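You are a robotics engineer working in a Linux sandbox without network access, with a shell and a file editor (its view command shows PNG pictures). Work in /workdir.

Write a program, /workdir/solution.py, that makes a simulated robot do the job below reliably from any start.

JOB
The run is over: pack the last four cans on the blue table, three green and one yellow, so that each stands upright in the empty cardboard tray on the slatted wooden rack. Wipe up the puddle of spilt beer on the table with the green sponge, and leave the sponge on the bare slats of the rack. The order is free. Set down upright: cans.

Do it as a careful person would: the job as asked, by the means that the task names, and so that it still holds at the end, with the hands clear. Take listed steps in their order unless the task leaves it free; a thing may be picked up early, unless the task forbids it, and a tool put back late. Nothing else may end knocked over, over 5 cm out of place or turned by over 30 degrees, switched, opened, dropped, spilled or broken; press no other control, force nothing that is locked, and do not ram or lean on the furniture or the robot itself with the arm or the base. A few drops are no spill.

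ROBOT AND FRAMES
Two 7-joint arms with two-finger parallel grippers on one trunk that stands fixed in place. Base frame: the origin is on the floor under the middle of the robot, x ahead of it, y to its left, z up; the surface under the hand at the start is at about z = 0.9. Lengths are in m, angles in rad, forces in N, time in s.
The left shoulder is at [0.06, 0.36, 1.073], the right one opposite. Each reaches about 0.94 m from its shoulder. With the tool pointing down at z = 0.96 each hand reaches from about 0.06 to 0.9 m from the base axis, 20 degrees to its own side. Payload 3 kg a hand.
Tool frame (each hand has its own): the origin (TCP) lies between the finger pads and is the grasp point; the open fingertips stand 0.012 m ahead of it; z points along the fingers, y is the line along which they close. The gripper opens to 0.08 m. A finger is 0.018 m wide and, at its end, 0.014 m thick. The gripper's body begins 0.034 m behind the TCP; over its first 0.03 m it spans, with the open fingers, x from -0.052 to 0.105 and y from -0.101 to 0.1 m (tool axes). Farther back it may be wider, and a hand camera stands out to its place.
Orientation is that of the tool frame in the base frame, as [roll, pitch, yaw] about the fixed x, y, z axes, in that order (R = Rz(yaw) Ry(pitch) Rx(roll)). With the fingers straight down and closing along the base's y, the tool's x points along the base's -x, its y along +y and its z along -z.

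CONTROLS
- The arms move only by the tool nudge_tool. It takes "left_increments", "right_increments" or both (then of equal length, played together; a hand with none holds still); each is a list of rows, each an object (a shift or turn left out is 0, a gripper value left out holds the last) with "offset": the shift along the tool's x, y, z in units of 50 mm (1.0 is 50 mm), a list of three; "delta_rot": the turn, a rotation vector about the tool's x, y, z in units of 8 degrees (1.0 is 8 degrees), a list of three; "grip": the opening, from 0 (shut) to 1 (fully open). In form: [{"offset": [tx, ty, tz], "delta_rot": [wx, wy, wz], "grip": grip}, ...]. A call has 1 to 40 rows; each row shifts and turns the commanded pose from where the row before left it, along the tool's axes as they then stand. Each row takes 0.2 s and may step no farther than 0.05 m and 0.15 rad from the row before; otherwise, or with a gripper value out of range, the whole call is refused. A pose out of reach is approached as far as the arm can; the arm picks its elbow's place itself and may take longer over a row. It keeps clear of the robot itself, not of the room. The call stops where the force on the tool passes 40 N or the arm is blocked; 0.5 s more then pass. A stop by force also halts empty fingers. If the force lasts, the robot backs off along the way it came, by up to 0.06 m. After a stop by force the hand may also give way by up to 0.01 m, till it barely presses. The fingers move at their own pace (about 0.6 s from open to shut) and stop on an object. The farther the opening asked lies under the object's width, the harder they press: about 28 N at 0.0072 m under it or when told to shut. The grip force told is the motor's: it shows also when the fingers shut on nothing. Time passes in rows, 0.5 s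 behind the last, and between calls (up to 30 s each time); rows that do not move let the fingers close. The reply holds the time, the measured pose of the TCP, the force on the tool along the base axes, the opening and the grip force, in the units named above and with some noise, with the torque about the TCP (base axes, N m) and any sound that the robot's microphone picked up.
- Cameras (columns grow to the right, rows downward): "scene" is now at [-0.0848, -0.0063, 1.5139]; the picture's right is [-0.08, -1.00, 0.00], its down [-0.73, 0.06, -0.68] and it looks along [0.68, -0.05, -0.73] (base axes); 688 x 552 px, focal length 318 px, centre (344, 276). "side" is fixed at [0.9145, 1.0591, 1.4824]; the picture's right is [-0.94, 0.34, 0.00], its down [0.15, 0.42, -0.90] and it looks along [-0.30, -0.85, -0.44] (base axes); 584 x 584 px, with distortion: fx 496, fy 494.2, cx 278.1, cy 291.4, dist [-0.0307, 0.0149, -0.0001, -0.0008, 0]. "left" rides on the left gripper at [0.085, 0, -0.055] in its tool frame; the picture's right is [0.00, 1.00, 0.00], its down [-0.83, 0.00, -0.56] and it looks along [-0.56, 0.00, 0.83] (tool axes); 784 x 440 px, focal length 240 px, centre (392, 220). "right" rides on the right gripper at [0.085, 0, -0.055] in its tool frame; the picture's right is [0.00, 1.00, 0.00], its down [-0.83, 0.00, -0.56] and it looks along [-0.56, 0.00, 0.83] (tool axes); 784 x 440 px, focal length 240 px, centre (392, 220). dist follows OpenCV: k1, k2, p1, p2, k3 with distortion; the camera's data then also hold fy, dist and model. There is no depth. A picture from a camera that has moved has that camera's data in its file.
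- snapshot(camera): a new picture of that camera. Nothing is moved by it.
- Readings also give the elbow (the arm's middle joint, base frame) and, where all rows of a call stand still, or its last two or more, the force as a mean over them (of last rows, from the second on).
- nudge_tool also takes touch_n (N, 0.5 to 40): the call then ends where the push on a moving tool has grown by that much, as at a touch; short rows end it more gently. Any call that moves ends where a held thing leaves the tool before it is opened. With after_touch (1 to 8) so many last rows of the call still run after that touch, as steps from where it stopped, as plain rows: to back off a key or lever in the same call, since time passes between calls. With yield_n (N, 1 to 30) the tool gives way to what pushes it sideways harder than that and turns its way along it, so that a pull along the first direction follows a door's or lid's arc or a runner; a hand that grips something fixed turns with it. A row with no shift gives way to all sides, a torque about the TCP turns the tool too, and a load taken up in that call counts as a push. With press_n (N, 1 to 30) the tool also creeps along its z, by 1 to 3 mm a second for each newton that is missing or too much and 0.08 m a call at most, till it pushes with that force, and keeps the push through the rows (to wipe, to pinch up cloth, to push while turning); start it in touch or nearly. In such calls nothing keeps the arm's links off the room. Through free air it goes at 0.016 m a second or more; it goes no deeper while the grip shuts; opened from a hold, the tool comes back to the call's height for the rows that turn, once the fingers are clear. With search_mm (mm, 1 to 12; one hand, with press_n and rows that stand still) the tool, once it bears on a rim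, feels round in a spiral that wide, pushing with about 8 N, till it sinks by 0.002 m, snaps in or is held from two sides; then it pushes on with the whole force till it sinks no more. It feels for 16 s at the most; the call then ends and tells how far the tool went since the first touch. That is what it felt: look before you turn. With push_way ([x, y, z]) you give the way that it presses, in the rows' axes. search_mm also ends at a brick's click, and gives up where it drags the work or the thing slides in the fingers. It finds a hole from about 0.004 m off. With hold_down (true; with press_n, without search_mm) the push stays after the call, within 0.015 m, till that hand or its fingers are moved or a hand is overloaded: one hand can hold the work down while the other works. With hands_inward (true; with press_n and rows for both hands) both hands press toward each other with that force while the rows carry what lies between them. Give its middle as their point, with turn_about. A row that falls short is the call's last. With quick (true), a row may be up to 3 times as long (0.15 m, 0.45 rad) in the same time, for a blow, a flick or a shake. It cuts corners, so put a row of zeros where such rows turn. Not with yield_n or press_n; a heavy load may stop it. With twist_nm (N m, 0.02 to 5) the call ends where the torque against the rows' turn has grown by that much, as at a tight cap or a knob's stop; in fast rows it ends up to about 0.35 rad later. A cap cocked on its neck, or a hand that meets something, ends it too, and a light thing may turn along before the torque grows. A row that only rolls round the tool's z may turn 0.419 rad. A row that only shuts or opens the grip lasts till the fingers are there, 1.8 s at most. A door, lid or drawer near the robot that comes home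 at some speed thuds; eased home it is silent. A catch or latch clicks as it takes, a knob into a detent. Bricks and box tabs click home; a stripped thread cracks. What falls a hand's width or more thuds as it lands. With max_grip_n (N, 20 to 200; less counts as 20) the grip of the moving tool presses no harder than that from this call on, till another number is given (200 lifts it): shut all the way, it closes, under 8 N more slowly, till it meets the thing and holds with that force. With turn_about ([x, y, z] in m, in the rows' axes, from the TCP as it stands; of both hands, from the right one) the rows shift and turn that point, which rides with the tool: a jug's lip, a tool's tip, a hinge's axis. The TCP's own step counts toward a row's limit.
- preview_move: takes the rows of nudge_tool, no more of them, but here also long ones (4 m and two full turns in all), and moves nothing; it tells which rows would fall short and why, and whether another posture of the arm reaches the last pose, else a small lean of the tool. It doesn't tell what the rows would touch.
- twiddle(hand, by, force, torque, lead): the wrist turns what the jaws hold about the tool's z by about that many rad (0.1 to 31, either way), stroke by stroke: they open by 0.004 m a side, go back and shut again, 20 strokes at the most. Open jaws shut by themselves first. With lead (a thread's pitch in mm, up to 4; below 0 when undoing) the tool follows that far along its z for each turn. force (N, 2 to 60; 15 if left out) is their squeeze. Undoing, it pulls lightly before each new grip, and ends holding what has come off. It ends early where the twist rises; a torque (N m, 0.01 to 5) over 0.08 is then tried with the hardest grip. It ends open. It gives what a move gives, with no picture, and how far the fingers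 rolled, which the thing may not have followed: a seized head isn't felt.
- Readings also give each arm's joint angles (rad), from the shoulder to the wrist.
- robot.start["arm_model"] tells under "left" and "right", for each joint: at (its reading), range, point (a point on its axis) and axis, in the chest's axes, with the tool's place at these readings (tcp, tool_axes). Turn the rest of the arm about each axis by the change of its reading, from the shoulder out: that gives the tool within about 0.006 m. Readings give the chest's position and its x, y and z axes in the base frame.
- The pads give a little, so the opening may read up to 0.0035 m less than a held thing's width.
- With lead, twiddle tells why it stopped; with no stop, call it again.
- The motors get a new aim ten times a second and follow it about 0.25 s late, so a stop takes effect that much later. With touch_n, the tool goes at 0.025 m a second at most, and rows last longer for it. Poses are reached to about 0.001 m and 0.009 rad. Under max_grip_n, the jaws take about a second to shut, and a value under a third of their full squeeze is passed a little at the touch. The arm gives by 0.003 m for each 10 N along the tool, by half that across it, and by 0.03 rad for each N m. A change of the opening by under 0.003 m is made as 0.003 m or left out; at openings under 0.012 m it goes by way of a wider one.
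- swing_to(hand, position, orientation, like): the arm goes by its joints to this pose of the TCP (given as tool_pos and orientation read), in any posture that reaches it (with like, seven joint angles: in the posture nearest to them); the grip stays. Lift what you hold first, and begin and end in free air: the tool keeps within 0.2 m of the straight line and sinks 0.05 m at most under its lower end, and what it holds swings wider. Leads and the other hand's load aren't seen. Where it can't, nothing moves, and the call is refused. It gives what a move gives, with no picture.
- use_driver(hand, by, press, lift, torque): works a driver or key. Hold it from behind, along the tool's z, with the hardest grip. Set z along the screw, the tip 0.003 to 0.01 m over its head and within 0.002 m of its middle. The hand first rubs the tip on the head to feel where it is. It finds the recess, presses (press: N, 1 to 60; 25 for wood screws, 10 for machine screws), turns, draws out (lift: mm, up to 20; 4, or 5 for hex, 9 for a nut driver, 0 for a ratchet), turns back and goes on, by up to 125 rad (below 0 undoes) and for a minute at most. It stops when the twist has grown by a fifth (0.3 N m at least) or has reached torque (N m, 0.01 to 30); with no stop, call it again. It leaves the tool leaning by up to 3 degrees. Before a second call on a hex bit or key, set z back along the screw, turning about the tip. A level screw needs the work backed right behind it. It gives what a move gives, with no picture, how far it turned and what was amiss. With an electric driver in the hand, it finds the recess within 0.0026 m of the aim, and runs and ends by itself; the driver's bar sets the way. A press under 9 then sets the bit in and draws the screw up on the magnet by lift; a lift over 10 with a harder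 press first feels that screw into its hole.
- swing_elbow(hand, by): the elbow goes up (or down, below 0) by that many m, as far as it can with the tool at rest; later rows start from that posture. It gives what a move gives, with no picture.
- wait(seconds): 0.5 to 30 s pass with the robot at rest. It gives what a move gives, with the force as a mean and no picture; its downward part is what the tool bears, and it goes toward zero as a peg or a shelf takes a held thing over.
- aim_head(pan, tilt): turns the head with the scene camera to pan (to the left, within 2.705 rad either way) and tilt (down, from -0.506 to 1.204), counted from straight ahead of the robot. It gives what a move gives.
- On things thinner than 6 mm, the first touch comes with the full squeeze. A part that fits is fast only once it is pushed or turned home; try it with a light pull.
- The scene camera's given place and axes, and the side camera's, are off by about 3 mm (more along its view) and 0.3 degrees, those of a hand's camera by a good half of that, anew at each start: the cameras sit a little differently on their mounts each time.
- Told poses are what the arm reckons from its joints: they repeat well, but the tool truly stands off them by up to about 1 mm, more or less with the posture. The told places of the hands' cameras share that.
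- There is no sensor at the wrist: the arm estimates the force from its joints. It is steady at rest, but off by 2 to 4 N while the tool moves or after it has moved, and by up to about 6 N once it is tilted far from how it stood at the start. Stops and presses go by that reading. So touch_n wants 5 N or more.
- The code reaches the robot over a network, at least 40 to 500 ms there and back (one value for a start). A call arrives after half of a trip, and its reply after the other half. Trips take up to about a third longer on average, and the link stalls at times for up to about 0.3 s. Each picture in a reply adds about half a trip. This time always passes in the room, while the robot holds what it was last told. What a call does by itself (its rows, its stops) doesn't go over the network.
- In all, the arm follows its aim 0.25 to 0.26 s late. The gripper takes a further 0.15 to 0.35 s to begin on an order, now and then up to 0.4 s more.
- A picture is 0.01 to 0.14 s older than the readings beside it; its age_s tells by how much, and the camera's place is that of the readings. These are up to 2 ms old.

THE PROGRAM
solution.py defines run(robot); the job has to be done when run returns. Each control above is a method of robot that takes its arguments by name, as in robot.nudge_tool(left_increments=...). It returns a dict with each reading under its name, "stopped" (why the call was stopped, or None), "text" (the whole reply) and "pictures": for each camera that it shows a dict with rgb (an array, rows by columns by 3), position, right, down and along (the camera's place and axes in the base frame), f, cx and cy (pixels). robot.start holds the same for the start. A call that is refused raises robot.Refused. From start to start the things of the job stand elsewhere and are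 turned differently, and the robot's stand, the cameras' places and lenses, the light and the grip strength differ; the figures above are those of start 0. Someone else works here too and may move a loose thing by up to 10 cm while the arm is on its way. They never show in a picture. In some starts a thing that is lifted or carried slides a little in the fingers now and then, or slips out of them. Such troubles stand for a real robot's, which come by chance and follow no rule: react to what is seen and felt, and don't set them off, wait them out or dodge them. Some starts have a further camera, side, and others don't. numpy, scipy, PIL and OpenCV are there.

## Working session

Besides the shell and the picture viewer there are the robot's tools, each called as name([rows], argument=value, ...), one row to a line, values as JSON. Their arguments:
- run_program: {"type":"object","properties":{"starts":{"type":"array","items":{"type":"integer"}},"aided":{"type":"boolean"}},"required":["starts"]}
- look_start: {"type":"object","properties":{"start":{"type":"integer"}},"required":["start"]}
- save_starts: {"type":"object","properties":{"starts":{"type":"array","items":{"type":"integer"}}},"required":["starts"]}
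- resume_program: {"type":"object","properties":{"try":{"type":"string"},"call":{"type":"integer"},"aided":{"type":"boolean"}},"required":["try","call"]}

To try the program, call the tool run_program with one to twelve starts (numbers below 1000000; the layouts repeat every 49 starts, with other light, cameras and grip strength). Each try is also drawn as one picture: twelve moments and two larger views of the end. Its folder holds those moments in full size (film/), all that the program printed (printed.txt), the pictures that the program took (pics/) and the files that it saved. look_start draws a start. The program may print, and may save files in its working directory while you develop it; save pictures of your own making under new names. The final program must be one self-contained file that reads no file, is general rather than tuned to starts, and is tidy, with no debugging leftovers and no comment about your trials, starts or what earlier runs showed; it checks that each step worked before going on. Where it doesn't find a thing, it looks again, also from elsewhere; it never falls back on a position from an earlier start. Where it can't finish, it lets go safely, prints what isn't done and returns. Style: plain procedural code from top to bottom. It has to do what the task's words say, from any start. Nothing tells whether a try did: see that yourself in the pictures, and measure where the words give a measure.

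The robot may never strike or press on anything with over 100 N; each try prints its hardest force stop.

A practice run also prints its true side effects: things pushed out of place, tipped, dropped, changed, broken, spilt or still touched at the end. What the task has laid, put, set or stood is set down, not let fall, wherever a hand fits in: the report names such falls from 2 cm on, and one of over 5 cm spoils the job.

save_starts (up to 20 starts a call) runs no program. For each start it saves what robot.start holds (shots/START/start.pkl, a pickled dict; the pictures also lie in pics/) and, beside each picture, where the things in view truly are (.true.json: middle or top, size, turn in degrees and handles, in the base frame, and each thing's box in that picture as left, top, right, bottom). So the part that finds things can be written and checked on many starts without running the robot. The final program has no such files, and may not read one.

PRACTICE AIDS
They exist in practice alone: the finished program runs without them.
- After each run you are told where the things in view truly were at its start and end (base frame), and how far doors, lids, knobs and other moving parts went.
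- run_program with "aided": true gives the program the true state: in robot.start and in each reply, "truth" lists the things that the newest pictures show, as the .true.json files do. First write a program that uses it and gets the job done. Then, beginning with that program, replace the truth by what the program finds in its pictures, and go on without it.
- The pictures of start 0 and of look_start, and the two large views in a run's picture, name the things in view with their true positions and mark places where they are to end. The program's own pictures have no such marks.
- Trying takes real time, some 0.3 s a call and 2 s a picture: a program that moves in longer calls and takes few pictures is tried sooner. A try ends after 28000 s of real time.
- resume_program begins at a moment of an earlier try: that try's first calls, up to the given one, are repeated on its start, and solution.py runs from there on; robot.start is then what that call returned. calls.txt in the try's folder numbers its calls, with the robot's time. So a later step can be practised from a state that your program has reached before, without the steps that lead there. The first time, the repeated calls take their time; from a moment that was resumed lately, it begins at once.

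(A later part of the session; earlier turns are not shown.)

View /workdir/dev/a.png

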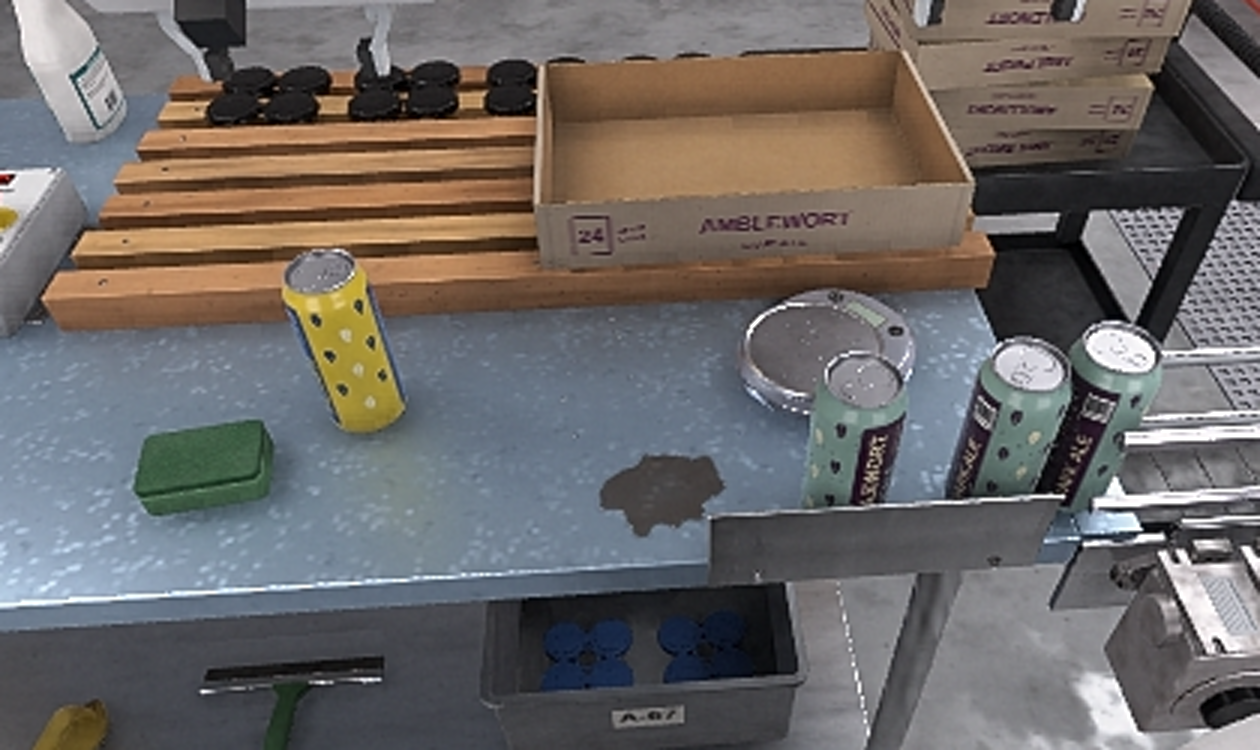

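View /workdir/dev/m2.png

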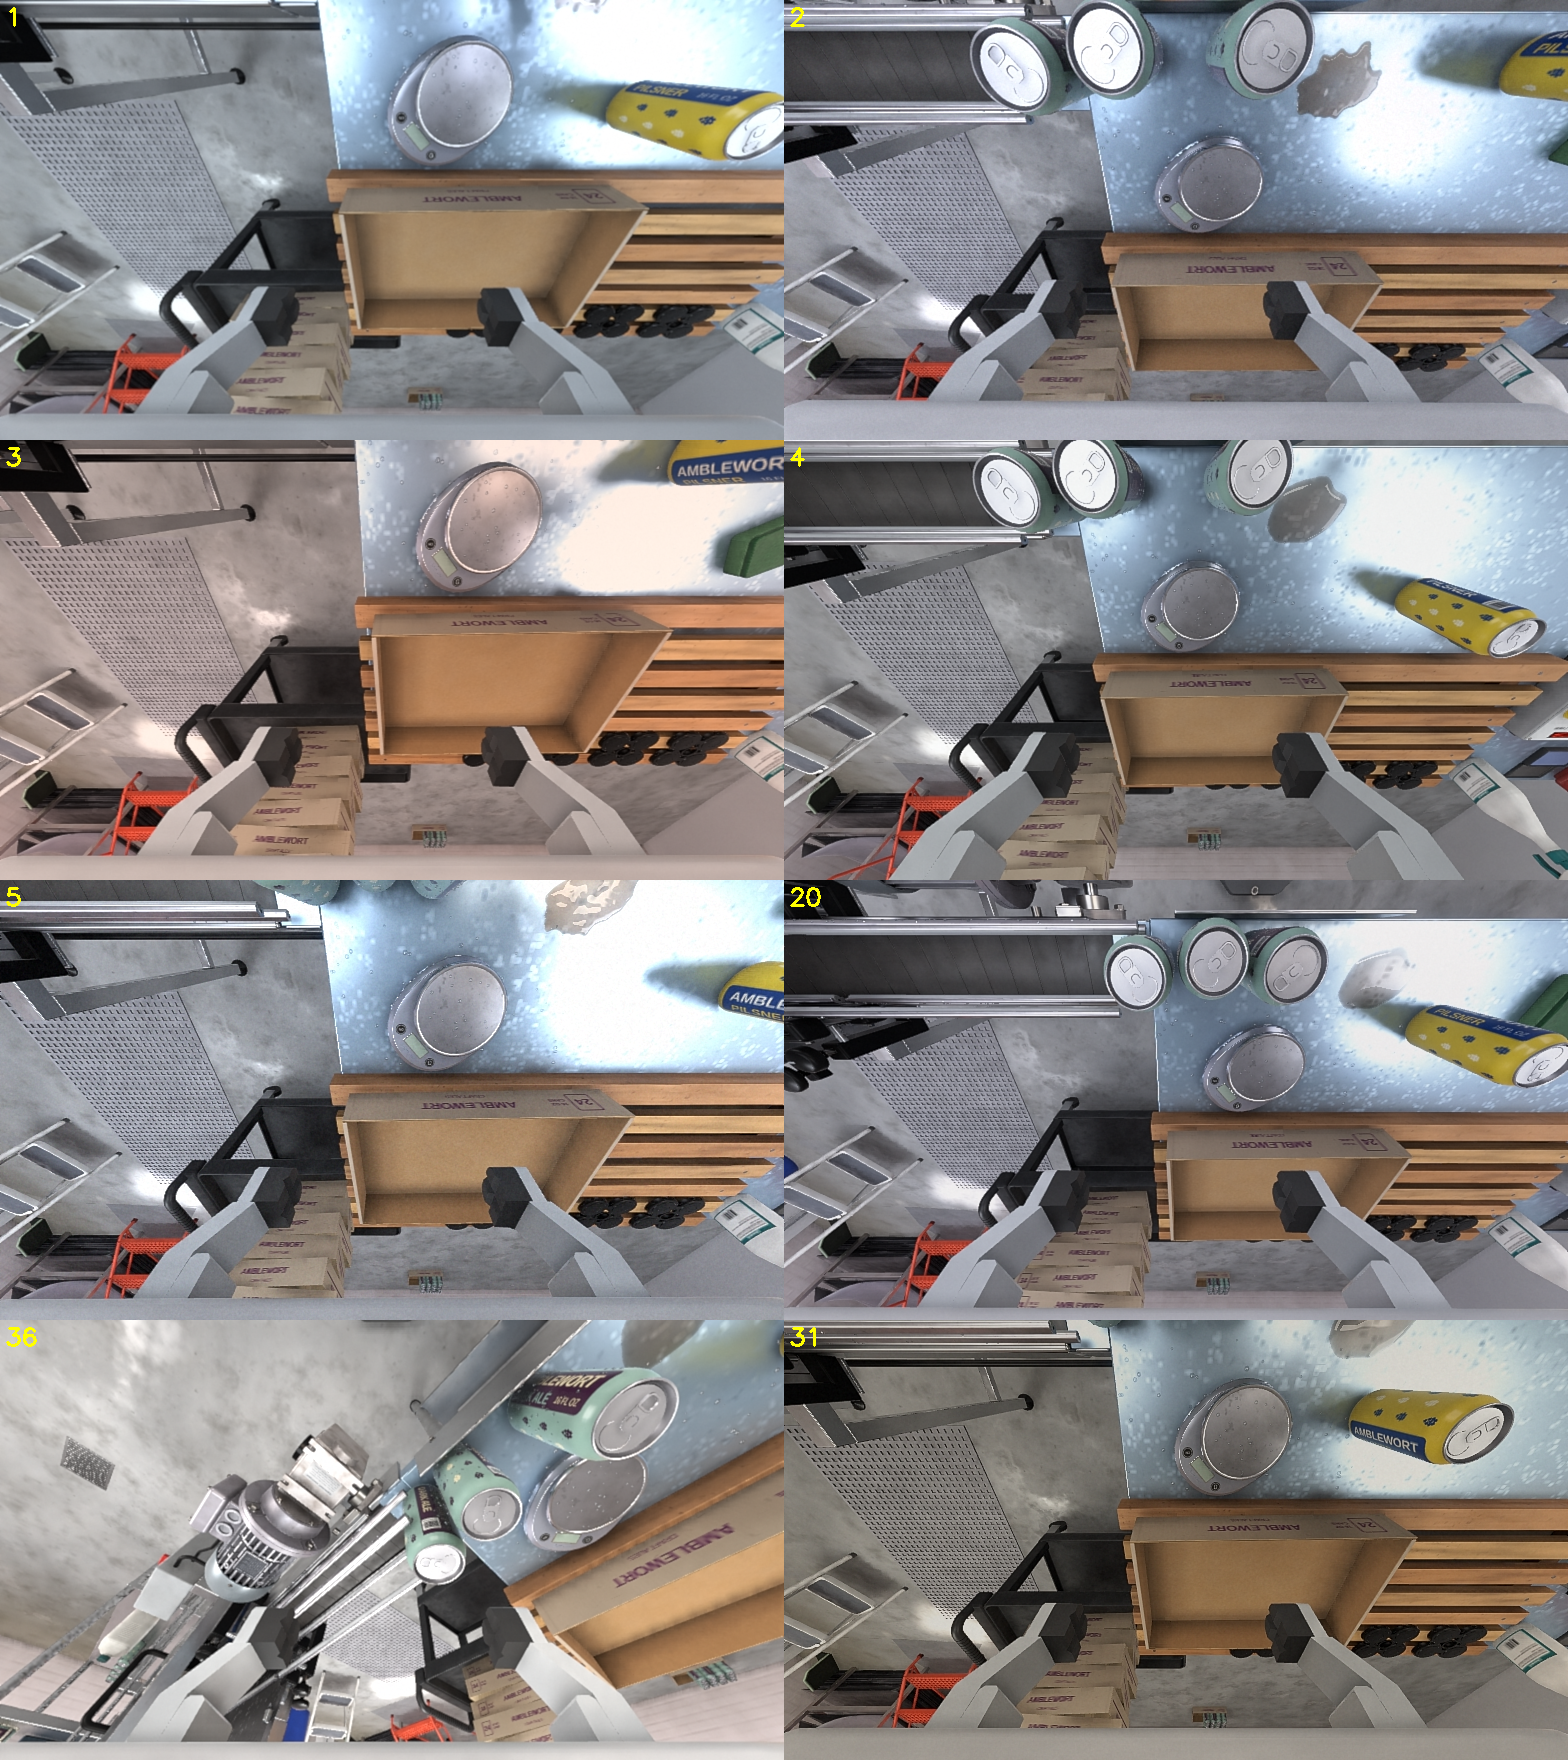

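```bash
cd /workdir; cat > dev/lib0.py <<'E'
import numpy as np, cv2, pickle
from scipy.spatial.transform import Rotation as Rot

def tool_R(head, tilt=0.0):
    """head: azimuth of the camera side (tool +x); tilt>0 swings the fingers toward the camera side."""
    x=np.array([np.cos(head),np.sin(head),0.]); z=np.array([0,0,-1.])
    x2=np.cos(tilt)*x-np.sin(tilt)*z; z2=np.sin(tilt)*x+np.cos(tilt)*z
    return np.column_stack([x2,np.cross(z2,x2),z2])

class B:
    def __init__(s,robot): s.r=robot; s.last=robot.start; s.n=0
    def pose(s,h): return np.array(s.last[h+'_tool_pos']),Rot.from_euler('xyz',s.last[h+'_orientation']).as_matrix()
    def rows(s,h,poses,step=0.045,turn=0.14,grip=None):
        p,R=s.pose(h); out=[]
        for q,Q in poses:
            q=np.array(q,float); Q=R if Q is None else Q
            w=Rot.from_matrix(R.T@Q).as_rotvec()
            n=max(1,int(np.ceil(max(np.linalg.norm(q-p)/step,np.linalg.norm(w)/turn))))
            d=(q-p)/n
            for i in range(n):
                row={'offset':(R.T@d/0.05).tolist(),'delta_rot':(w/n/np.radians(8)).tolist()}
                if grip is not None: row['grip']=grip
                out.append(row); R=R@Rot.from_rotvec(w/n).as_matrix()
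            p=q
        return out
    def go(s,h,poses,step=0.045,grip=None,**kw):
        rows=s.rows(h,poses,step,grip=grip)
        for i in range(0,len(rows),40):
            s.last=s.r.nudge_tool(**{h+'_increments':rows[i:i+40]},**kw)
            if s.last['stopped']: break
        s.rep(h); return s.last
    def grip(s,h,g,**kw):
        s.last=s.r.nudge_tool(**{h+'_increments':[{'grip':g}]},**kw); s.rep(h)
    def rep(s,h):
        l=s.last
        print(h,'t',l['time'],'p',l[h+'_tool_pos'],'o',l[h+'_orientation'],'F',l[h+'_wrist_force'],'T',l[h+'_torque'],'w',l[h+'_gripper_width'],l[h+'_grip_force'],'q',l[h+'_joint angles'],'stop',l['stopped'],list(l.get('pictures',{}).keys()))
    def snap(s,cam,name=None):
        r=s.r.snapshot(camera=cam); p=r['pictures'][cam]
        s.n+=1
        pickle.dump({'pic':p,'truth':r.get('truth'),'cam':cam},open(f'snap_{s.n:02d}_{name or cam}.pkl','wb'))
        return r
E
cat dev/lib0.py > solution.py; cat >> solution.py <<'E'

def run(robot):
    b=B(robot)
    print(type(robot.start['truth']), str(robot.start['truth'])[:300])
    r=b.go('right',[((0.40,-0.25,1.25),tool_R(-np.pi/2,0.55))])
    print(r['text']); print(r.keys())
    r=b.snap('right'); print(r['text']); print(r.keys())
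    b.go('right',[((0.40,-0.10,1.20),tool_R(-np.pi/2,0.55))]); b.snap('right')
    b.go('right',[((0.40,-0.03,1.10),tool_R(-np.pi/2,0.9))]); b.snap('right'); b.snap('side')
    b.go('right',[((0.45,-0.05,1.25),tool_R(-np.pi/2,0.55))]); b.snap('right')
    b.go('right',[((0.65,-0.15,1.25),tool_R(0,0.55))]); b.snap('right'); b.snap('side'); b.snap('scene')
    r=robot.preview_move(right_increments=b.rows('right',[((0.95,-0.0,1.2),None)])); print(r)
    r=robot.aim_head(pan=0.5,tilt=0.8); print(r['text'],r['pictures'].keys())
    r=robot.wait(seconds=0.5); print(r['text'])
E
```

```text
(no output)
```

run_program(starts=[0], aided=true)

```text
start 0: the program ran to its end; ended at 17 s after 16 calls; force stops 0; side effects: sponge was laid on the spill, not wiped over it; picture: runs/005_start0/film.png
truly, at the start (base frame, m): dark ale can middle [0.38, -0.16, 0.978], turned -65.0 degrees; empty tray top [0.812, -0.121, 0.945], turned -89.0 degrees; dark ale can middle [0.386, -0.279, 0.978], turned 5.0 degrees; dark ale can middle [0.398, -0.35, 0.978], turned 38.0 degrees; pilsner can middle [0.531, 0.236, 0.978], turned -155.0 degrees; sponge middle [0.461, 0.354, 0.916]; slatted rack top [0.88, 0.095, 0.942], turned -90.0 degrees; can tab middle [0.536, 0.226, 1.054], turned to -0.0 degrees (shut 0.0, open 85.0); can tab middle [0.378, -0.271, 1.054], turned to -0.0 degrees (shut 0.0, open 85.0); can tab middle [0.39, -0.356, 1.054], turned to -0.0 degrees (shut 0.0, open 85.0); can tab middle [0.374, -0.151, 1.054], turned to -0.0 degrees (shut 0.0, open 85.0); scale power key middle [0.576, -0.246, 0.924], slid to -0.0 (shut 0.0, open 0.002); scale zero key middle [0.63, -0.198, 0.924], slid to -0.0 (shut 0.0, open 0.002); digital scale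 middle [0.566, -0.18, 0.917], turned 41.0 degrees; empty tray middle [0.812, -0.121, 0.979], turned -89.0 degrees
truly, at the end (base frame, m): dark ale can middle [0.38, -0.16, 0.978], turned -65.0 degrees; empty tray top [0.812, -0.121, 0.945], turned -89.0 degrees; dark ale can middle [0.386, -0.279, 0.978], turned 5.0 degrees; dark ale can middle [0.398, -0.35, 0.978], turned 38.0 degrees; pilsner can middle [0.531, 0.236, 0.978], turned -155.0 degrees; sponge middle [0.461, 0.354, 0.916]; slatted rack top [0.88, 0.095, 0.942], turned -90.0 degrees; can tab middle [0.374, -0.151, 1.054], turned to -0.0 degrees (shut 0.0, open 85.0); can tab middle [0.536, 0.226, 1.054], turned to -0.0 degrees (shut 0.0, open 85.0); can tab middle [0.378, -0.271, 1.054], turned to -0.0 degrees (shut 0.0, open 85.0); digital scale middle [0.566, -0.18, 0.917], turned 41.0 degrees; scale power key middle [0.576, -0.246, 0.924], slid to -0.0 (shut 0.0, open 0.002); scale zero key middle [0.63, -0.198, 0.924], slid to -0.0 (shut 0.0, open 0.002); empty tray middle [0.812, -0.121, 0.979], turned -89.0 degrees
truly, parts that move: can tab turns from 0 (shut) to 85 (open) degrees: -0 at the start, -0 to -0 on the way, -0 at the end; can tab turns from 0 (shut) to 85 (open) degrees: -0 at the start, -0 to -0 on the way, -0 at the end; can tab turns from 0 (shut) to 85 (open) degrees: -0 at the start, -0 to -0 on the way, -0 at the end; can tab turns from 0 (shut) to 85 (open) degrees: -0 at the start, -0 to -0 on the way, -0 at the end; scale power key slides from 0 (shut) to 2 (open) mm: -0 at the start, -0 to -0 on the way, -0 at the end; scale zero key slides from 0 (shut) to 2 (open) mm: -0 at the start, -0 to -0 on the way, -0 at the end
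ut_open': [0.0, 85.0]}, {'name': 'digital scale', 'centre': [0.566, -0.18, 0.917], 'size': [0.151, 0.177, 0.034], 'yaw': 41.0, 'tilt': 0, 'foot_top_z': [0.9, 0.934]}, {'name': 'can tab', 'centre': [0.39, -0.356, 1.054], 'handles': [[0.384, -0.361, 1.054]], 'moves': 'turns', 'axis': [-0.61, 0.79, 0.0], 'pivot': [0.398, -0.35, 1.053], 'now': -0.0, 'shut_open': [0.0, 85.0]}, {'name': 'scale power key', 'centre': [0.576, -0.246, 0.924], 'handles': [[0.576, -0.246, 0.925]], 'moves': 'slides', 'axis': [0.0, 0.0, -1.0], 'now': -0.0, 'shut_open': [0.0, 0.002]}, {'name': 'scale zero key', 'centre': [0.63, -0.198, 0.924], 'handles': [[0.63, -0.198, 0.925]], 'moves': 'slides', 'axis': [0.0, 0.0, -1.0], 'now': -0.0, 'shut_open': [0.0, 0.002]}, {'name': 'empty tray', 'centre': [0.812, -0.121, 0.979], 'size': [0.414, 0.276, 0.074], 'yaw': -89.0, 'tilt': 0, 'foot_top_z': [0.942, 1.016]}], 'pictures': {}}
time: 15.9
left_tool_pos: [0.4957, 0.1928, 1.2428]
left_orientation: [-3.14, 0.0, -3.138]
left_wrist_force: [0.7, 1.1, 0.6]
left_torque: [-0.08, 0.12, -0.09]
left_gripper_width: 0.0801
left_grip_force: 0.2
left_joint angles: [0.178, -0.293, 0.159, 1.943, 0.047, 1.489, 0.33]
left_elbow: [0.0439, 0.3501, 1.399]
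right_tool_pos: [0.418, -0.0479, 1.1657]
right_orientation: [3.14, -0.732, -1.555]
right_wrist_force: [-1.3, -0.1, -1.7]
right_torque: [-0.06, -0.4, 0.08]
right_gripper_width: 0.0801
right_grip_force: 0.1
right_joint angles: [0.483, 0.089, 0.459, 1.74, -0.473, 1.916, -0.654]
right_elbow: [0.1329, -0.28, 1.381]
chest position: [-0.0, 0.0, 1.0731]
chest axes: [[1.0, 0.0, 0.0], [0.0, 1.0, 0.0], [0.0, 0.0, 1.0]]
head pan, tilt: [0.501, 0.801] dict_keys([])
time: 17.3
left_tool_pos: [0.4957, 0.1927, 1.2428]
left_orientation: [-3.14, 0.0, -3.138]
left_wrist_force: [0.7, 1.1, 0.6]
left_mean force: [0.72, 1.12, 0.63]
left_torque: [-0.08, 0.13, -0.09]
left_gripper_width: 0.0801
left_grip_force: 0.0
left_joint angles: [0.178, -0.293, 0.159, 1.943, 0.047, 1.489, 0.33]
left_elbow: [0.0439, 0.3501, 1.399]
right_tool_pos: [0.418, -0.0479, 1.1657]
right_orientation: [3.14, -0.732, -1.555]
right_wrist_force: [-1.3, 0.0, -1.7]
right_mean force: [-1.34, -0.03, -1.59]
right_torque: [-0.06, -0.4, 0.08]
right_gripper_width: 0.0801
right_grip_force: 0.1
right_joint angles: [0.483, 0.089, 0.459, 1.74, -0.473, 1.916, -0.654]
right_elbow: [0.1329, -0.28, 1.381]
chest position: [-0.0, 0.0, 1.0731]
chest axes: [[1.0, 0.0, 0.0], [0.0, 1.0, 0.0], [0.0, 0.0, 1.0]]
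head pan, tilt: [0.501, 0.801]
```

```bash
cd /workdir/runs/005_start0; ls . pics film; cut -c1-420 printed.txt | head -70; cat calls.txt | cut -c1-200
```

```text
.:
calls.txt
film
film.png
pics
printed.txt
snap_01_right.pkl
snap_02_right.pkl
snap_03_right.pkl
snap_04_side.pkl
snap_05_right.pkl
snap_06_right.pkl
snap_07_side.pkl
snap_08_scene.pkl
solution.py

film:
00_0s.png
01_0s.png
02_6s.png
03_6s.png
04_6s.png
05_11s.png
06_11s.png
07_14s.png
08_14s.png
09_14s.png
10_17s.png
11_17s.png

pics:
000_left.json
000_left.png
000_right.json
000_right.png
000_scene.json
000_scene.png
000_side.json
000_side.png
002_right.json
002_right.png
005_right.json
005_right.png
007_right.json
007_right.png
008_side.json
008_side.png
010_right.json
010_right.png
013_right.json
013_right.png
014_side.json
014_side.png
015_scene.json
015_scene.png
<class 'list'> [{'name': 'dark ale can', 'centre': [0.38, -0.16, 0.978], 'size': [0.066, 0.066, 0.157], 'yaw': -65.0, 'tilt': 0, 'foot_top_z': [0.9, 1.057]}, {'name': 'empty tray', 'top': [0.812, -0.121, 0.945], 'size': [0.398, 0.268], 'yaw': -89.0}, {'name': 'dark ale can', 'centre': [0.386, -0.279, 0.978], 'size
right t 3.1 p [0.3999, -0.2504, 1.2497] o [3.142, -0.555, -1.568] F [-0.7, -1.2, 0.4] T [0.35, -0.12, 0.04] w 0.0801 0.1 q [0.368, -0.478, 0.171, 2.112, -0.408, 1.772, -1.093] stop None []
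time: 3.1
left_tool_pos: [0.4958, 0.1928, 1.2426]
left_orientation: [-3.14, 0.0, -3.138]
left_wrist_force: [1.3, -0.1, 0.9]
left_torque: [0.08, 0.18, 0.05]
left_gripper_width: 0.0801
left_grip_force: 0.0
left_joint angles: [0.178, -0.293, 0.159, 1.943, 0.047, 1.487, 0.33]
left_elbow: [0.0452, 0.3492, 1.3989]
right_tool_pos: [0.3999, -0.2504, 1.2497]
right_orientation: [3.142, -0.555, -1.568]
right_wrist_force: [-0.7, -1.2, 0.4]
right_torque: [0.35, -0.12, 0.04]
right_gripper_width: 0.0801
right_grip_force: 0.1
right_joint angles: [0.368, -0.478, 0.171, 2.112, -0.408, 1.772, -1.093]
right_elbow: [-0.0131, -0.373, 1.3908]
right joints allow a turn about the tool's z of: [4.363, -2.793]
chest position: [0.0001, 0.0001, 1.0731]
chest axes: [[1.0, 0.0, -0.0001], [0.0, 1.0, -0.0001], [0.0001, 0.0001, 1.0]]
head pan, tilt: [-0.08, 0.824]
dict_keys(['stopped', 'text', 'time', 'left_tool_pos', 'left_orientation', 'left_wrist_force', 'left_torque', 'left_gripper_width', 'left_grip_force', 'left_joint angles', 'left_elbow', 'right_tool_pos', 'right_orientation', 'right_wrist_force', 'right_torque', 'right_gripper_width', 'right_grip_force', 'right_joint angles', 'right_elbow', "right joints allow a turn about the tool's z of", 'chest position', 'chest ax
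taken
dict_keys(['stopped', 'text', 'taken', 'truth', 'pictures'])
right t 6.0 p [0.401, -0.1003, 1.2009] o [-3.142, -0.546, -1.572] F [-1.0, -0.2, 0.0] T [0.15, -0.15, 0.05] w 0.0801 0.1 q [0.435, -0.185, 0.365, 1.923, -0.319, 1.78, -0.792] stop None []
right t 7.9 p [0.4006, -0.0468, 1.1238] o [-3.14, -0.817, -1.571] F [-0.8, -0.6, 0.2] T [0.17, -0.14, 0.18] w 0.0801 0.0 q [0.51, 0.126, 0.475, 1.817, -0.49, 1.911, -0.564] stop None []
right t 10.9 p [0.4164, -0.0467, 1.1647] o [3.14, -0.731, -1.573] F [-0.6, -1.9, -0.6] T [0.03, -0.35, 0.1] w 0.0801 0.0 q [0.485, 0.096, 0.459, 1.733, -0.464, 1.925, -0.637] stop None []
right t 12.4 p [0.418, -0.0479, 1.1656] o [3.14, -0.729, -1.555] F [-1.3, -0.1, -1.6] T [-0.04, -0.41, 0.08] w 0.0801 0.0 q [0.483, 0.089, 0.459, 1.74, -0.473, 1.916, -0.654] stop None []
{'stopped': None, 'text': 'right hand would fall short: row 1, 2, 3, 4, 5, 6, 7, 8, 9, 10, 11, 12 (row 1: the arm would meet the other arm; short by 0.032 m and 0.0 rad; no clear posture reaches the last pose from here)', 'right hand would fall short': 'row 1, 2, 3, 4, 5, 6, 7, 8, 9, 10, 11, 12 (row 1: the arm would meet the other arm; short by 0.032 m and 0.0 rad; no clear posture reaches the last pose from here)', 
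time: 15.9
left_tool_pos: [0.4957, 0.1928, 1.2428]
left_orientation: [-3.14, 0.0, -3.138]
left_wrist_force: [0.7, 1.1, 0.6]
left_torque: [-0.08, 0.12, -0.09]
left_gripper_width: 0.0801
left_grip_force: 0.2
left_joint angles: [0.178, -0.293, 0.159, 1.943, 0.047, 1.489, 0.33]
left_elbow: [0.0439, 0.3501, 1.399]
right_tool_pos: [0.418, -0.0479, 1.1657]
right_orientation: [3.14, -0.732, -1.555]
right_wrist_force: [-1.3, -0.1, -1.7]
right_torque: [-0.06, -0.4, 0.08]
right_gripper_width: 0.0801
right_grip_force: 0.1
right_joint angles: [0.483, 0.089, 0.459, 1.74, -0.473, 1.916, -0.654]
right_elbow: [0.1329, -0.28, 1.381]
chest position: [-0.0, 0.0, 1.0731]
chest axes: [[1.0, 0.0, 0.0], [0.0, 1.0, 0.0], [0.0, 0.0, 1.0]]
head pan, tilt: [0.501, 0.801] dict_keys([])
time: 17.3
left_tool_pos: [0.4957, 0.1927, 1.2428]
left_orientation: [-3.14, 0.0, -3.138]
left_wrist_force: [0.7, 1.1, 0.6]
left_mean force: [0.72, 1.12, 0.63]
left_torque: [-0.08, 0.13, -0.09]
left_gripper_width: 0.0801
left_grip_force: 0.0
left_joint angles: [0.178, -0.293, 0.159, 1.943, 0.047, 1.489, 0.33]
left_elbow: [0.0439, 0.3501, 1.399]
right_tool_pos: [0.418, -0.0479, 1.1657]
right_orientation: [3.14, -0.732, -1.555]
right_wrist_force: [-1.3, 0.0, -1.7]
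right_mean force: [-1.34, -0.03, -1.59]
right_torque: [-0.06, -0.4, 0.08]
right_gripper_width: 0.0801
right_grip_force: 0.1
right_joint angles: [0.483, 0.089, 0.459, 1.74, -0.473, 1.916, -0.654]
right_elbow: [0.1329, -0.28, 1.381]
1 3.1 s nudge_tool
2 3.5 s snapshot
3 6.0 s nudge_tool
4 6.3 s snapshot
5 7.9 s nudge_tool
6 8.2 s snapshot
7 8.8 s snapshot
8 10.9 s nudge_tool
9 11.2 s snapshot
10 12.4 s nudge_tool
11 12.7 s snapshot
12 13.2 s snapshot
13 13.8 s snapshot
14 14.2 s preview_move
15 15.9 s aim_head
16 17.3 s wait
```

View /workdir/runs/005_start0/film.png

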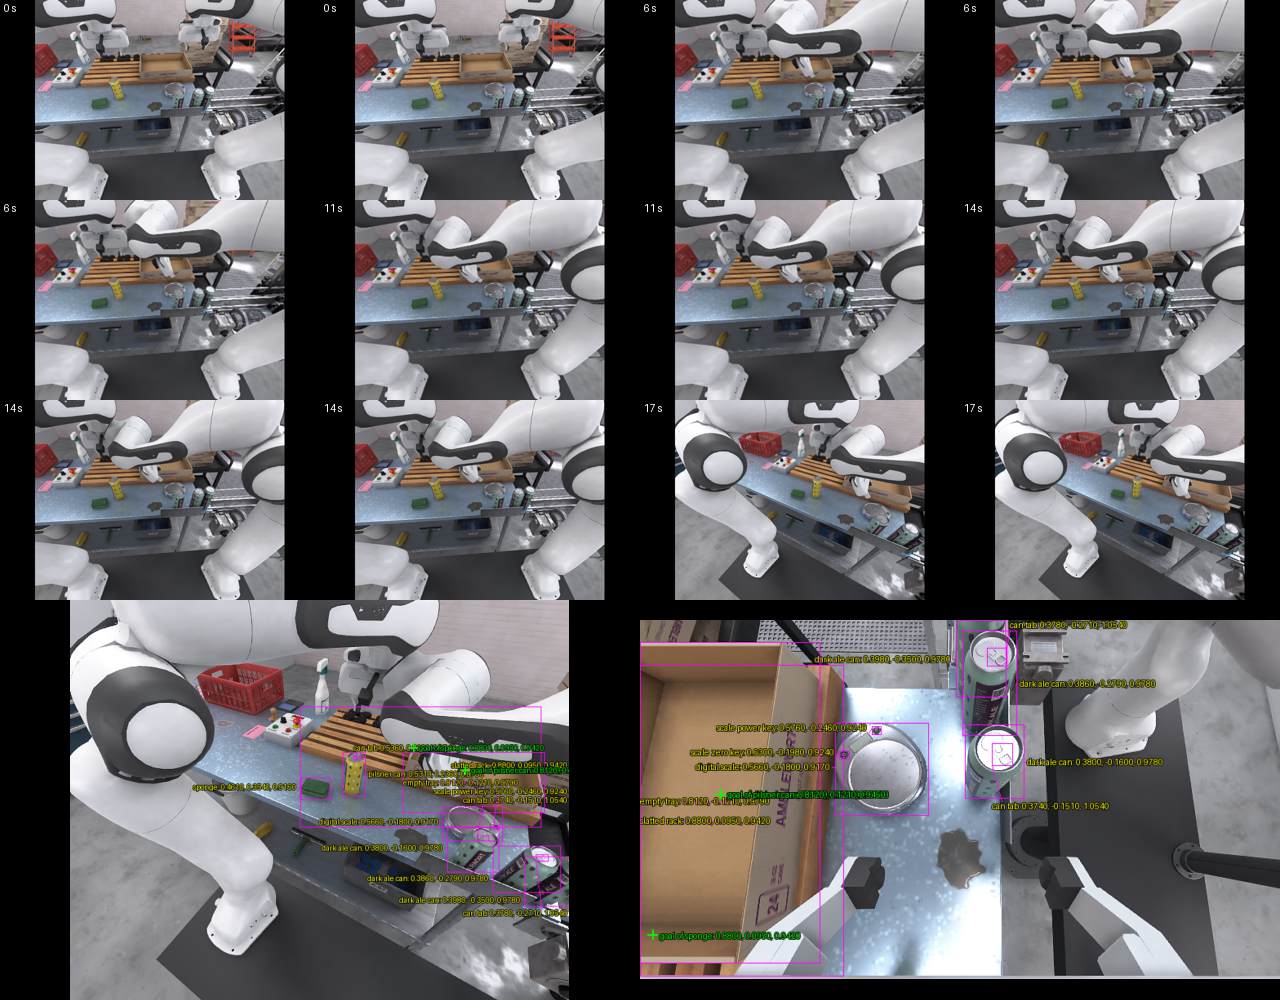

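```bash
cd /workdir/runs/005_start0; python3 -c "
import cv2,numpy as np
a=cv2.imread('pics/002_right.png'); b=cv2.imread('pics/007_right.png'); c=cv2.imread('pics/008_side.png')
c=cv2.resize(c[60:360,180:440],None,fx=880/300,fy=880/300,interpolation=cv2.INTER_CUBIC)
cv2.imwrite('/workdir/dev/a.png',np.hstack([np.vstack([a,b]),c]))
"; cat pics/002_right.json; echo; cat pics/007_right.json
```

```text
{"position": [0.4004, -0.2936, 1.341], "right": [-1.0, -0.0006, -0.0003], "down": [-0.0006, 0.9991, 0.0428], "along": [0.0003, 0.0428, -0.9991], "f": 239.9, "cx": 392.0, "cy": 220.0, "age_s": 0.034}
{"position": [0.401, -0.0651, 1.2233], "right": [-1.0, -0.0008, -0.0004], "down": [-0.0007, 0.9764, -0.2159], "along": [0.0007, -0.2159, -0.9764], "f": 239.9, "cx": 392.0, "cy": 220.0, "age_s": 0.044}
```

View /workdir/dev/a.png

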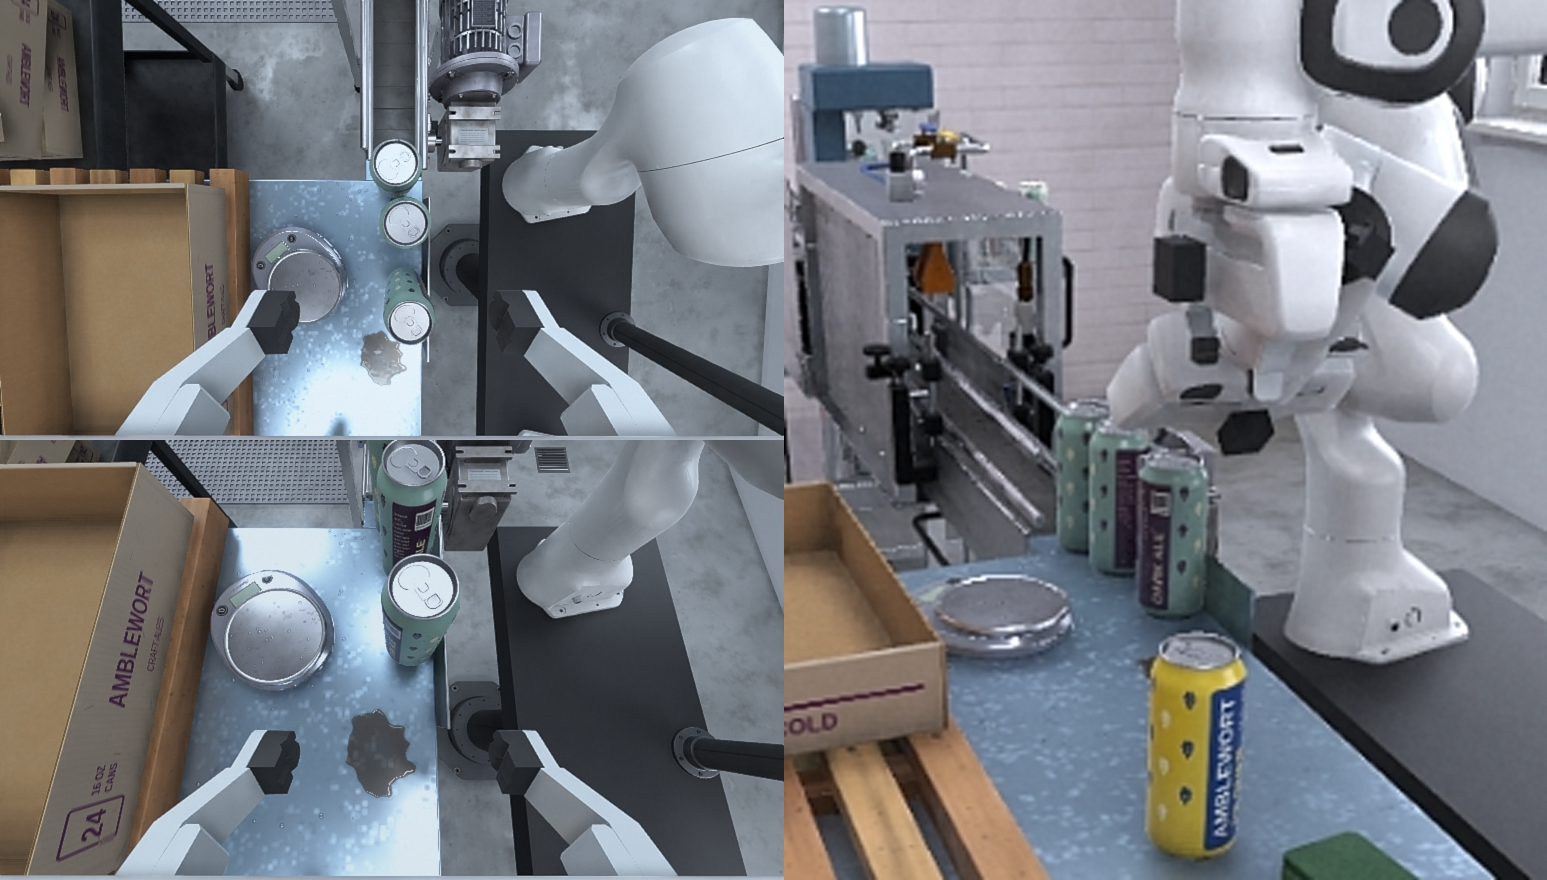

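```bash
cd /workdir; cat dev/lib0.py > solution.py; cat >> solution.py <<'E'

def run(robot):
    b=B(robot)
    pi=np.pi
    b.go('right',[((0.35,-0.52,1.30),tool_R(pi))])
    c=np.array([0.531,0.236])
    b.go('left',[((*c,1.15),tool_R(pi/2))]); b.snap('left')
    b.go('left',[((*c,1.04),None)]); b.snap('left')
    print('touch vertical')
    b.go('left',[((*c,1.00),None)],step=0.002,touch_n=5); b.snap('side')
    b.go('left',[((*c,1.10),None),((*c,1.10),tool_R(pi/2,0.6))]); b.snap('left')
    b.go('left',[((*c,1.05),None)])
    print('touch tilted')
    b.go('left',[((*c,1.01),None)],step=0.002,touch_n=5); b.snap('side')
    b.go('left',[((*c,1.12),None)])
    s=np.array([0.461,0.354]); h=np.arctan2(0.089,-0.013)
    b.go('left',[((*s,1.12),tool_R(h))]); b.snap('left')
    b.go('left',[((s[0],s[1]+0.01,1.0),tool_R(h))]); b.snap('left')
    b.go('left',[((s[0],s[1],0.922),tool_R(h))]); b.snap('left')
    for g in (0.7,0.6,0.5):
        b.grip('left',g)
    b.snap('left'); b.snap('side')
    b.go('left',[((*s,1.12),tool_R(h))]); r=b.snap('left'); print([t for t in r['truth'] if t['name']=='sponge'])
    b.go('left',[((0.42,0.06,1.12),tool_R(0.0))]); b.snap('left'); b.snap('scene')
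    b.go('left',[((0.42,0.06,0.935),tool_R(0.0))])
    for z in (0.925,0.922,0.920,0.918,0.916,0.914):
        b.go('left',[((0.42,0.06,z),tool_R(0.0))])
    b.snap('side')
    b.go('left',[((0.42,0.06,0.918),tool_R(0.0))])
    b.go('left',[((0.42,-0.015,0.918),tool_R(0.0))],step=0.01); b.snap('left'); b.snap('scene')
    b.go('left',[((0.42,0.07,0.918),tool_R(0.0))],step=0.01); b.snap('left'); b.snap('scene')
    b.go('left',[((0.42,0.07,1.1),tool_R(0.0))]); b.snap('left'); r=b.snap('scene');print([t for t in r['truth'] if t['name']=='sponge'])
E
```

```text
(no output)
```

run_program(starts=[0], aided=true)

```text
start 0: the program ran to its end; ended at 59 s after 47 calls; force stops 0; side effects: sponge is still touched; picture: runs/006_start0/film.png
truly, at the start (base frame, m): dark ale can middle [0.38, -0.16, 0.978], turned -65.0 degrees; empty tray top [0.812, -0.121, 0.945], turned -89.0 degrees; dark ale can middle [0.386, -0.279, 0.978], turned 5.0 degrees; dark ale can middle [0.398, -0.35, 0.978], turned 38.0 degrees; pilsner can middle [0.531, 0.236, 0.978], turned -155.0 degrees; sponge middle [0.461, 0.354, 0.916]; slatted rack top [0.88, 0.095, 0.942], turned -90.0 degrees; can tab middle [0.536, 0.226, 1.054], turned to -0.0 degrees (shut 0.0, open 85.0); can tab middle [0.378, -0.271, 1.054], turned to -0.0 degrees (shut 0.0, open 85.0); can tab middle [0.39, -0.356, 1.054], turned to -0.0 degrees (shut 0.0, open 85.0); can tab middle [0.374, -0.151, 1.054], turned to -0.0 degrees (shut 0.0, open 85.0); scale power key middle [0.576, -0.246, 0.924], slid to -0.0 (shut 0.0, open 0.002); scale zero key middle [0.63, -0.198, 0.924], slid to -0.0 (shut 0.0, open 0.002); digital scale middle [0.566, -0.18, 0.917], turned 41.0 degrees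; empty tray middle [0.812, -0.121, 0.979], turned -89.0 degrees
truly, at the end (base frame, m): dark ale can middle [0.38, -0.16, 0.978], turned -65.0 degrees; empty tray top [0.812, -0.121, 0.945], turned -89.0 degrees; dark ale can middle [0.386, -0.279, 0.978], turned 5.0 degrees; dark ale can middle [0.398, -0.35, 0.978], turned 38.0 degrees; pilsner can middle [0.531, 0.236, 0.978], turned -155.0 degrees; sponge middle [0.42, 0.069, 1.095]; slatted rack top [0.88, 0.095, 0.942], turned -90.0 degrees; can tab middle [0.536, 0.226, 1.054], turned to -0.0 degrees (shut 0.0, open 85.0); can tab middle [0.374, -0.151, 1.054], turned to -0.0 degrees (shut 0.0, open 85.0); can tab middle [0.39, -0.356, 1.054], turned to -0.0 degrees (shut 0.0, open 85.0); digital scale middle [0.566, -0.18, 0.917], turned 41.0 degrees; can tab middle [0.378, -0.271, 1.054], turned to -0.0 degrees (shut 0.0, open 85.0); scale zero key middle [0.63, -0.198, 0.924], slid to -0.0 (shut 0.0, open 0.002); scale power key middle [0.576, -0.246, 0.924], slid to -0.0 (shut 0.0, open 0.002); near outfeed clamp knob middle [0.302, -0.79, 1.007], turned to 0.0 degrees (shut 0.0, open 180.0); far outfeed clamp knob middle [0.498, -0.79, 1.007], turned to 0.0 degrees (shut 0.0, open 180.0)
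truly, parts that move: can tab turns from 0 (shut) to 85 (open) degrees: -0 at the start, -0 to -0 on the way, -0 at the end; can tab turns from 0 (shut) to 85 (open) degrees: -0 at the start, -0 to -0 on the way, -0 at the end; can tab turns from 0 (shut) to 85 (open) degrees: -0 at the start, -0 to -0 on the way, -0 at the end; can tab turns from 0 (shut) to 85 (open) degrees: -0 at the start, -0 to -0 on the way, -0 at the end; scale power key slides from 0 (shut) to 2 (open) mm: -0 at the start, -0 to -0 on the way, -0 at the end; scale zero key slides from 0 (shut) to 2 (open) mm: -0 at the start, -0 to -0 on the way, -0 at the end; near outfeed clamp knob turns from 0 (shut) to 180 (open) degrees: 0 at the start, 0 to 0 on the way, 0 at the end; far outfeed clamp knob turns from 0 (shut) to 180 (open) degrees: 0 at the start, 0 to 0 on the way, 0 at the end
 1.115], 'corners': [[0.498, 0.315, 1.102], [0.486, 0.4, 1.102], [0.425, 0.392, 1.102], [0.437, 0.306, 1.102]], 'top_z': 1.131}]
left t 38.3 p [0.4218, 0.0594, 1.1195] o [3.141, 0.007, 0.003] F [-0.1, 2.5, 0.0] T [-0.29, 0.04, -0.1] w 0.0414 6.4 q [0.757, -0.264, -0.061, 2.231, -0.012, 1.178, -2.435] stop None []
left t 41.2 p [0.4205, 0.0608, 0.9348] o [-3.14, -0.004, 0.002] F [-0.9, -0.4, 2.2] T [-0.01, -0.02, 0.1] w 0.0414 7.2 q [0.747, -0.017, -0.052, 2.487, -0.007, 0.672, -2.442] stop None []
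left t 42.2 p [0.4197, 0.0599, 0.9245] o [-3.14, -0.004, 0.002] F [-1.6, 2.4, 0.2] T [-0.16, -0.21, 0.05] w 0.0414 7.2 q [0.747, 0.003, -0.051, 2.492, -0.007, 0.644, -2.438] stop None []
left t 43.2 p [0.4199, 0.0594, 0.9228] o [-3.138, 0.005, 0.0] F [-0.5, 1.5, 0.1] T [-0.07, -0.13, 0.07] w 0.0414 6.6 q [0.745, 0.01, -0.051, 2.489, 0.002, 0.649, -2.447] stop None []
left t 44.2 p [0.42, 0.0609, 0.9201] o [3.135, -0.003, 0.0] F [-0.1, -0.4, 2.3] T [0.09, 0.04, 0.1] w 0.0414 7.0 q [0.744, 0.01, -0.051, 2.501, 0.005, 0.623, -2.454] stop None []
left t 45.2 p [0.4201, 0.06, 0.9191] o [-3.136, 0.007, 0.0] F [-0.3, 0.6, 5.1] T [0.09, 0.02, 0.07] w 0.0414 6.9 q [0.745, 0.019, -0.051, 2.487, 0.002, 0.644, -2.447] stop None []
left t 46.2 p [0.4203, 0.0598, 0.9181] o [3.138, -0.003, 0.0] F [-0.4, 2.2, 7.9] T [-0.02, 0.08, 0.06] w 0.0417 7.3 q [0.744, 0.019, -0.051, 2.498, 0.003, 0.621, -2.449] stop None []
left t 47.3 p [0.4202, 0.06, 0.9153] o [3.138, -0.005, 0.002] F [0.6, 1.5, 13.5] T [0.11, 0.07, 0.04] w 0.0417 7.8 q [0.744, 0.024, -0.049, 2.499, 0.003, 0.613, -2.449] stop None []
left t 48.8 p [0.4201, 0.0597, 0.9157] o [-3.138, 0.002, -0.007] F [0.5, 2.3, 7.4] T [-0.04, -0.06, 0.08] w 0.0417 7.1 q [0.744, 0.026, -0.049, 2.492, -0.002, 0.627, -2.452] stop None []
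left t 51.3 p [0.4198, -0.0141, 0.9161] o [-3.136, 0.005, 0.002] F [-1.1, 2.5, 3.0] T [-0.1, 0.02, 0.01] w 0.0414 7.1 q [0.794, 0.152, 0.01, 2.32, -0.002, 0.679, -2.334] stop None []
left t 54.9 p [0.4195, 0.0696, 0.917] o [3.133, -0.005, 0.001] F [0.9, -0.2, 1.6] T [0.07, 0.13, 0.1] w 0.0414 6.8 q [0.71, 0.002, -0.033, 2.524, 0.009, 0.607, -2.468] stop None []
left t 57.7 p [0.4199, 0.0697, 1.1] o [-3.141, 0.0, 0.0] F [1.1, 1.7, -0.5] T [-0.2, 0.14, -0.08] w 0.0414 7.1 q [0.759, -0.279, -0.075, 2.299, -0.021, 1.122, -2.445] stop None []
[{'name': 'sponge', 'centre': [0.42, 0.069, 1.095], 'corners': [[0.463, 0.038, 1.108], [0.464, 0.099, 1.107], [0.377, 0.1, 1.082], [0.376, 0.039, 1.082]], 'top_z': 1.111}]
```

```bash
cd /workdir/runs/006_start0; head -17 printed.txt | cut -c1-230; ls pics | grep png | tr '\n' ' '; cat > /workdir/dev/tile.py <<'E'
import sys,cv2,numpy as np,os
out=sys.argv[1]; n=int(sys.argv[2]); W=int(sys.argv[3]); ims=[]
for f in sys.argv[4:]:
    im=cv2.imread(f)
    if 'scene' in f and im.shape[0]==552: im=im[70:456]
    H=int(W*440/784)
    k=min(W/im.shape[1],H/im.shape[0]); im=cv2.resize(im,None,fx=k,fy=k,interpolation=cv2.INTER_AREA if k<1 else cv2.INTER_CUBIC)
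    c=np.zeros((H,W,3),np.uint8); c[:min(H,im.shape[0]),:min(W,im.shape[1])]=im[:H,:W]
    cv2.putText(c,os.path.basename(f)[:-4],(4,16),0,0.5,(0,255,255),1); ims.append(c)
while len(ims)%n: ims.append(ims[0]*0)
cv2.imwrite(out,np.vstack([np.hstack(ims[i:i+n]) for i in range(0,len(ims),n)]))
E
python3 /workdir/dev/tile.py /workdir/dev/a.png 3 520 $(ls pics/*.png | grep -v 000_ | grep -v side)
```

```text
right t 3.1 p [0.3514, -0.5193, 1.3003] o [3.14, -0.002, 3.141] F [-0.8, -0.3, 1.2] T [0.07, -0.08, 0.03] w 0.0801 0.1 q [-0.072, -0.682, -0.262, 2.08, -0.164, 1.726, -0.302] stop None []
left t 6.3 p [0.531, 0.2363, 1.1503] o [-3.138, 0.0, 1.569] F [-0.8, 0.1, 0.4] T [0.01, -0.13, 0.09] w 0.0801 0.2 q [0.305, -0.227, -0.045, 2.117, -0.01, 1.255, -1.307] stop None []
left t 8.2 p [0.5313, 0.2359, 1.04] o [-3.14, -0.002, 1.573] F [-2.8, 0.9, 1.9] T [-0.07, -0.24, -0.01] w 0.0801 0.1 q [0.302, -0.141, -0.044, 2.316, -0.009, 0.969, -1.306] stop None []
touch vertical
left t 11.9 p [0.5321, 0.236, 1.0231] o [-3.14, 0.0, 1.573] F [1.4, 0.6, 1.7] T [-0.06, 0.18, 0.03] w 0.0801 0.1 q [0.302, -0.119, -0.044, 2.337, -0.007, 0.925, -1.307] stop stopped in row 11 (left hand): the force on the tool cha
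left t 14.7 p [0.5304, 0.2359, 1.0997] o [3.14, -0.604, 1.571] F [0.1, -0.4, 0.0] T [0.04, -0.07, 0.03] w 0.0801 0.1 q [0.328, -0.058, 0.133, 2.082, -0.534, 1.433, -0.951] stop None []
left t 16.4 p [0.5305, 0.2361, 1.0503] o [3.14, -0.604, 1.571] F [-1.8, -0.1, 0.0] T [-0.06, -0.11, -0.07] w 0.0801 0.0 q [0.323, -0.01, 0.131, 2.15, -0.553, 1.332, -0.892] stop None []
touch tilted
left t 19.4 p [0.5313, 0.2356, 1.0333] o [3.14, -0.602, 1.569] F [-1.0, -0.9, 1.2] T [0.0, -0.08, 0.05] w 0.0801 0.1 q [0.321, 0.012, 0.129, 2.169, -0.56, 1.297, -0.873] stop stopped in row 11 (left hand): the force on the tool ch
left t 21.3 p [0.53, 0.2363, 1.1198] o [3.14, -0.602, 1.569] F [-1.0, -1.2, -0.7] T [0.12, -0.09, 0.0] w 0.0801 0.1 q [0.325, -0.073, 0.138, 2.051, -0.525, 1.473, -0.977] stop None []
left t 23.1 p [0.4616, 0.3532, 1.1192] o [3.138, 0.003, 1.714] F [-0.1, -0.1, 0.6] T [-0.03, -0.03, 0.12] w 0.0801 0.1 q [0.23, -0.496, -0.19, 2.435, -0.093, 1.192, -1.33] stop None []
left t 25.0 p [0.4603, 0.3648, 1.0014] o [3.141, 0.0, 1.716] F [-1.8, 0.2, 1.7] T [0.01, -0.06, 0.0] w 0.0801 0.0 q [0.22, -0.36, -0.234, 2.635, -0.108, 0.86, -1.354] stop None []
left t 26.7 p [0.4603, 0.3542, 0.922] o [-3.141, 0.0, 1.717] F [-0.4, 0.7, 1.9] T [-0.03, 0.09, 0.0] w 0.0801 0.0 q [0.244, -0.176, -0.241, 2.71, -0.075, 0.604, -1.356] stop None []
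left t 28.8 p [0.4606, 0.3542, 0.921] o [3.141, 0.0, 1.716] F [-0.6, 2.0, 1.8] T [-0.16, 0.05, -0.02] w 0.0573 3.5 q [0.244, -0.175, -0.241, 2.71, -0.075, 0.602, -1.358] stop None []
left t 30.0 p [0.4606, 0.3543, 0.9212] o [3.141, 0.0, 1.716] F [-0.6, 2.0, 1.9] T [-0.17, 0.04, -0.02] w 0.0489 5.3 q [0.244, -0.175, -0.241, 2.71, -0.075, 0.602, -1.358] stop None []
left t 31.4 p [0.4606, 0.3543, 0.9213] o [3.141, 0.0, 1.716] F [-0.6, 2.0, 2.0] T [-0.15, 0.05, -0.02] w 0.0414 7.4 q [0.244, -0.176, -0.241, 2.71, -0.075, 0.602, -1.358] stop None []
left t 34.4 p [0.4615, 0.3536, 1.1202] o [3.141, 0.0, 1.716] F [-1.3, -0.8, 0.5] T [0.02, -0.1, -0.17] w 0.0414 6.8 q [0.232, -0.492, -0.188, 2.429, -0.096, 1.199, -1.326] stop None []
000_left.png 000_right.png 000_scene.png 000_side.png 004_left.png 006_left.png 009_side.png 011_left.png 015_side.png 018_left.png 021_left.png 023_left.png 028_left.png 029_side.png 031_left.png 034_left.png 035_scene.png 044_side.png 048_left.png 049_scene.png 051_left.png 052_scene.png 054_left.png 055_scene.png 
```

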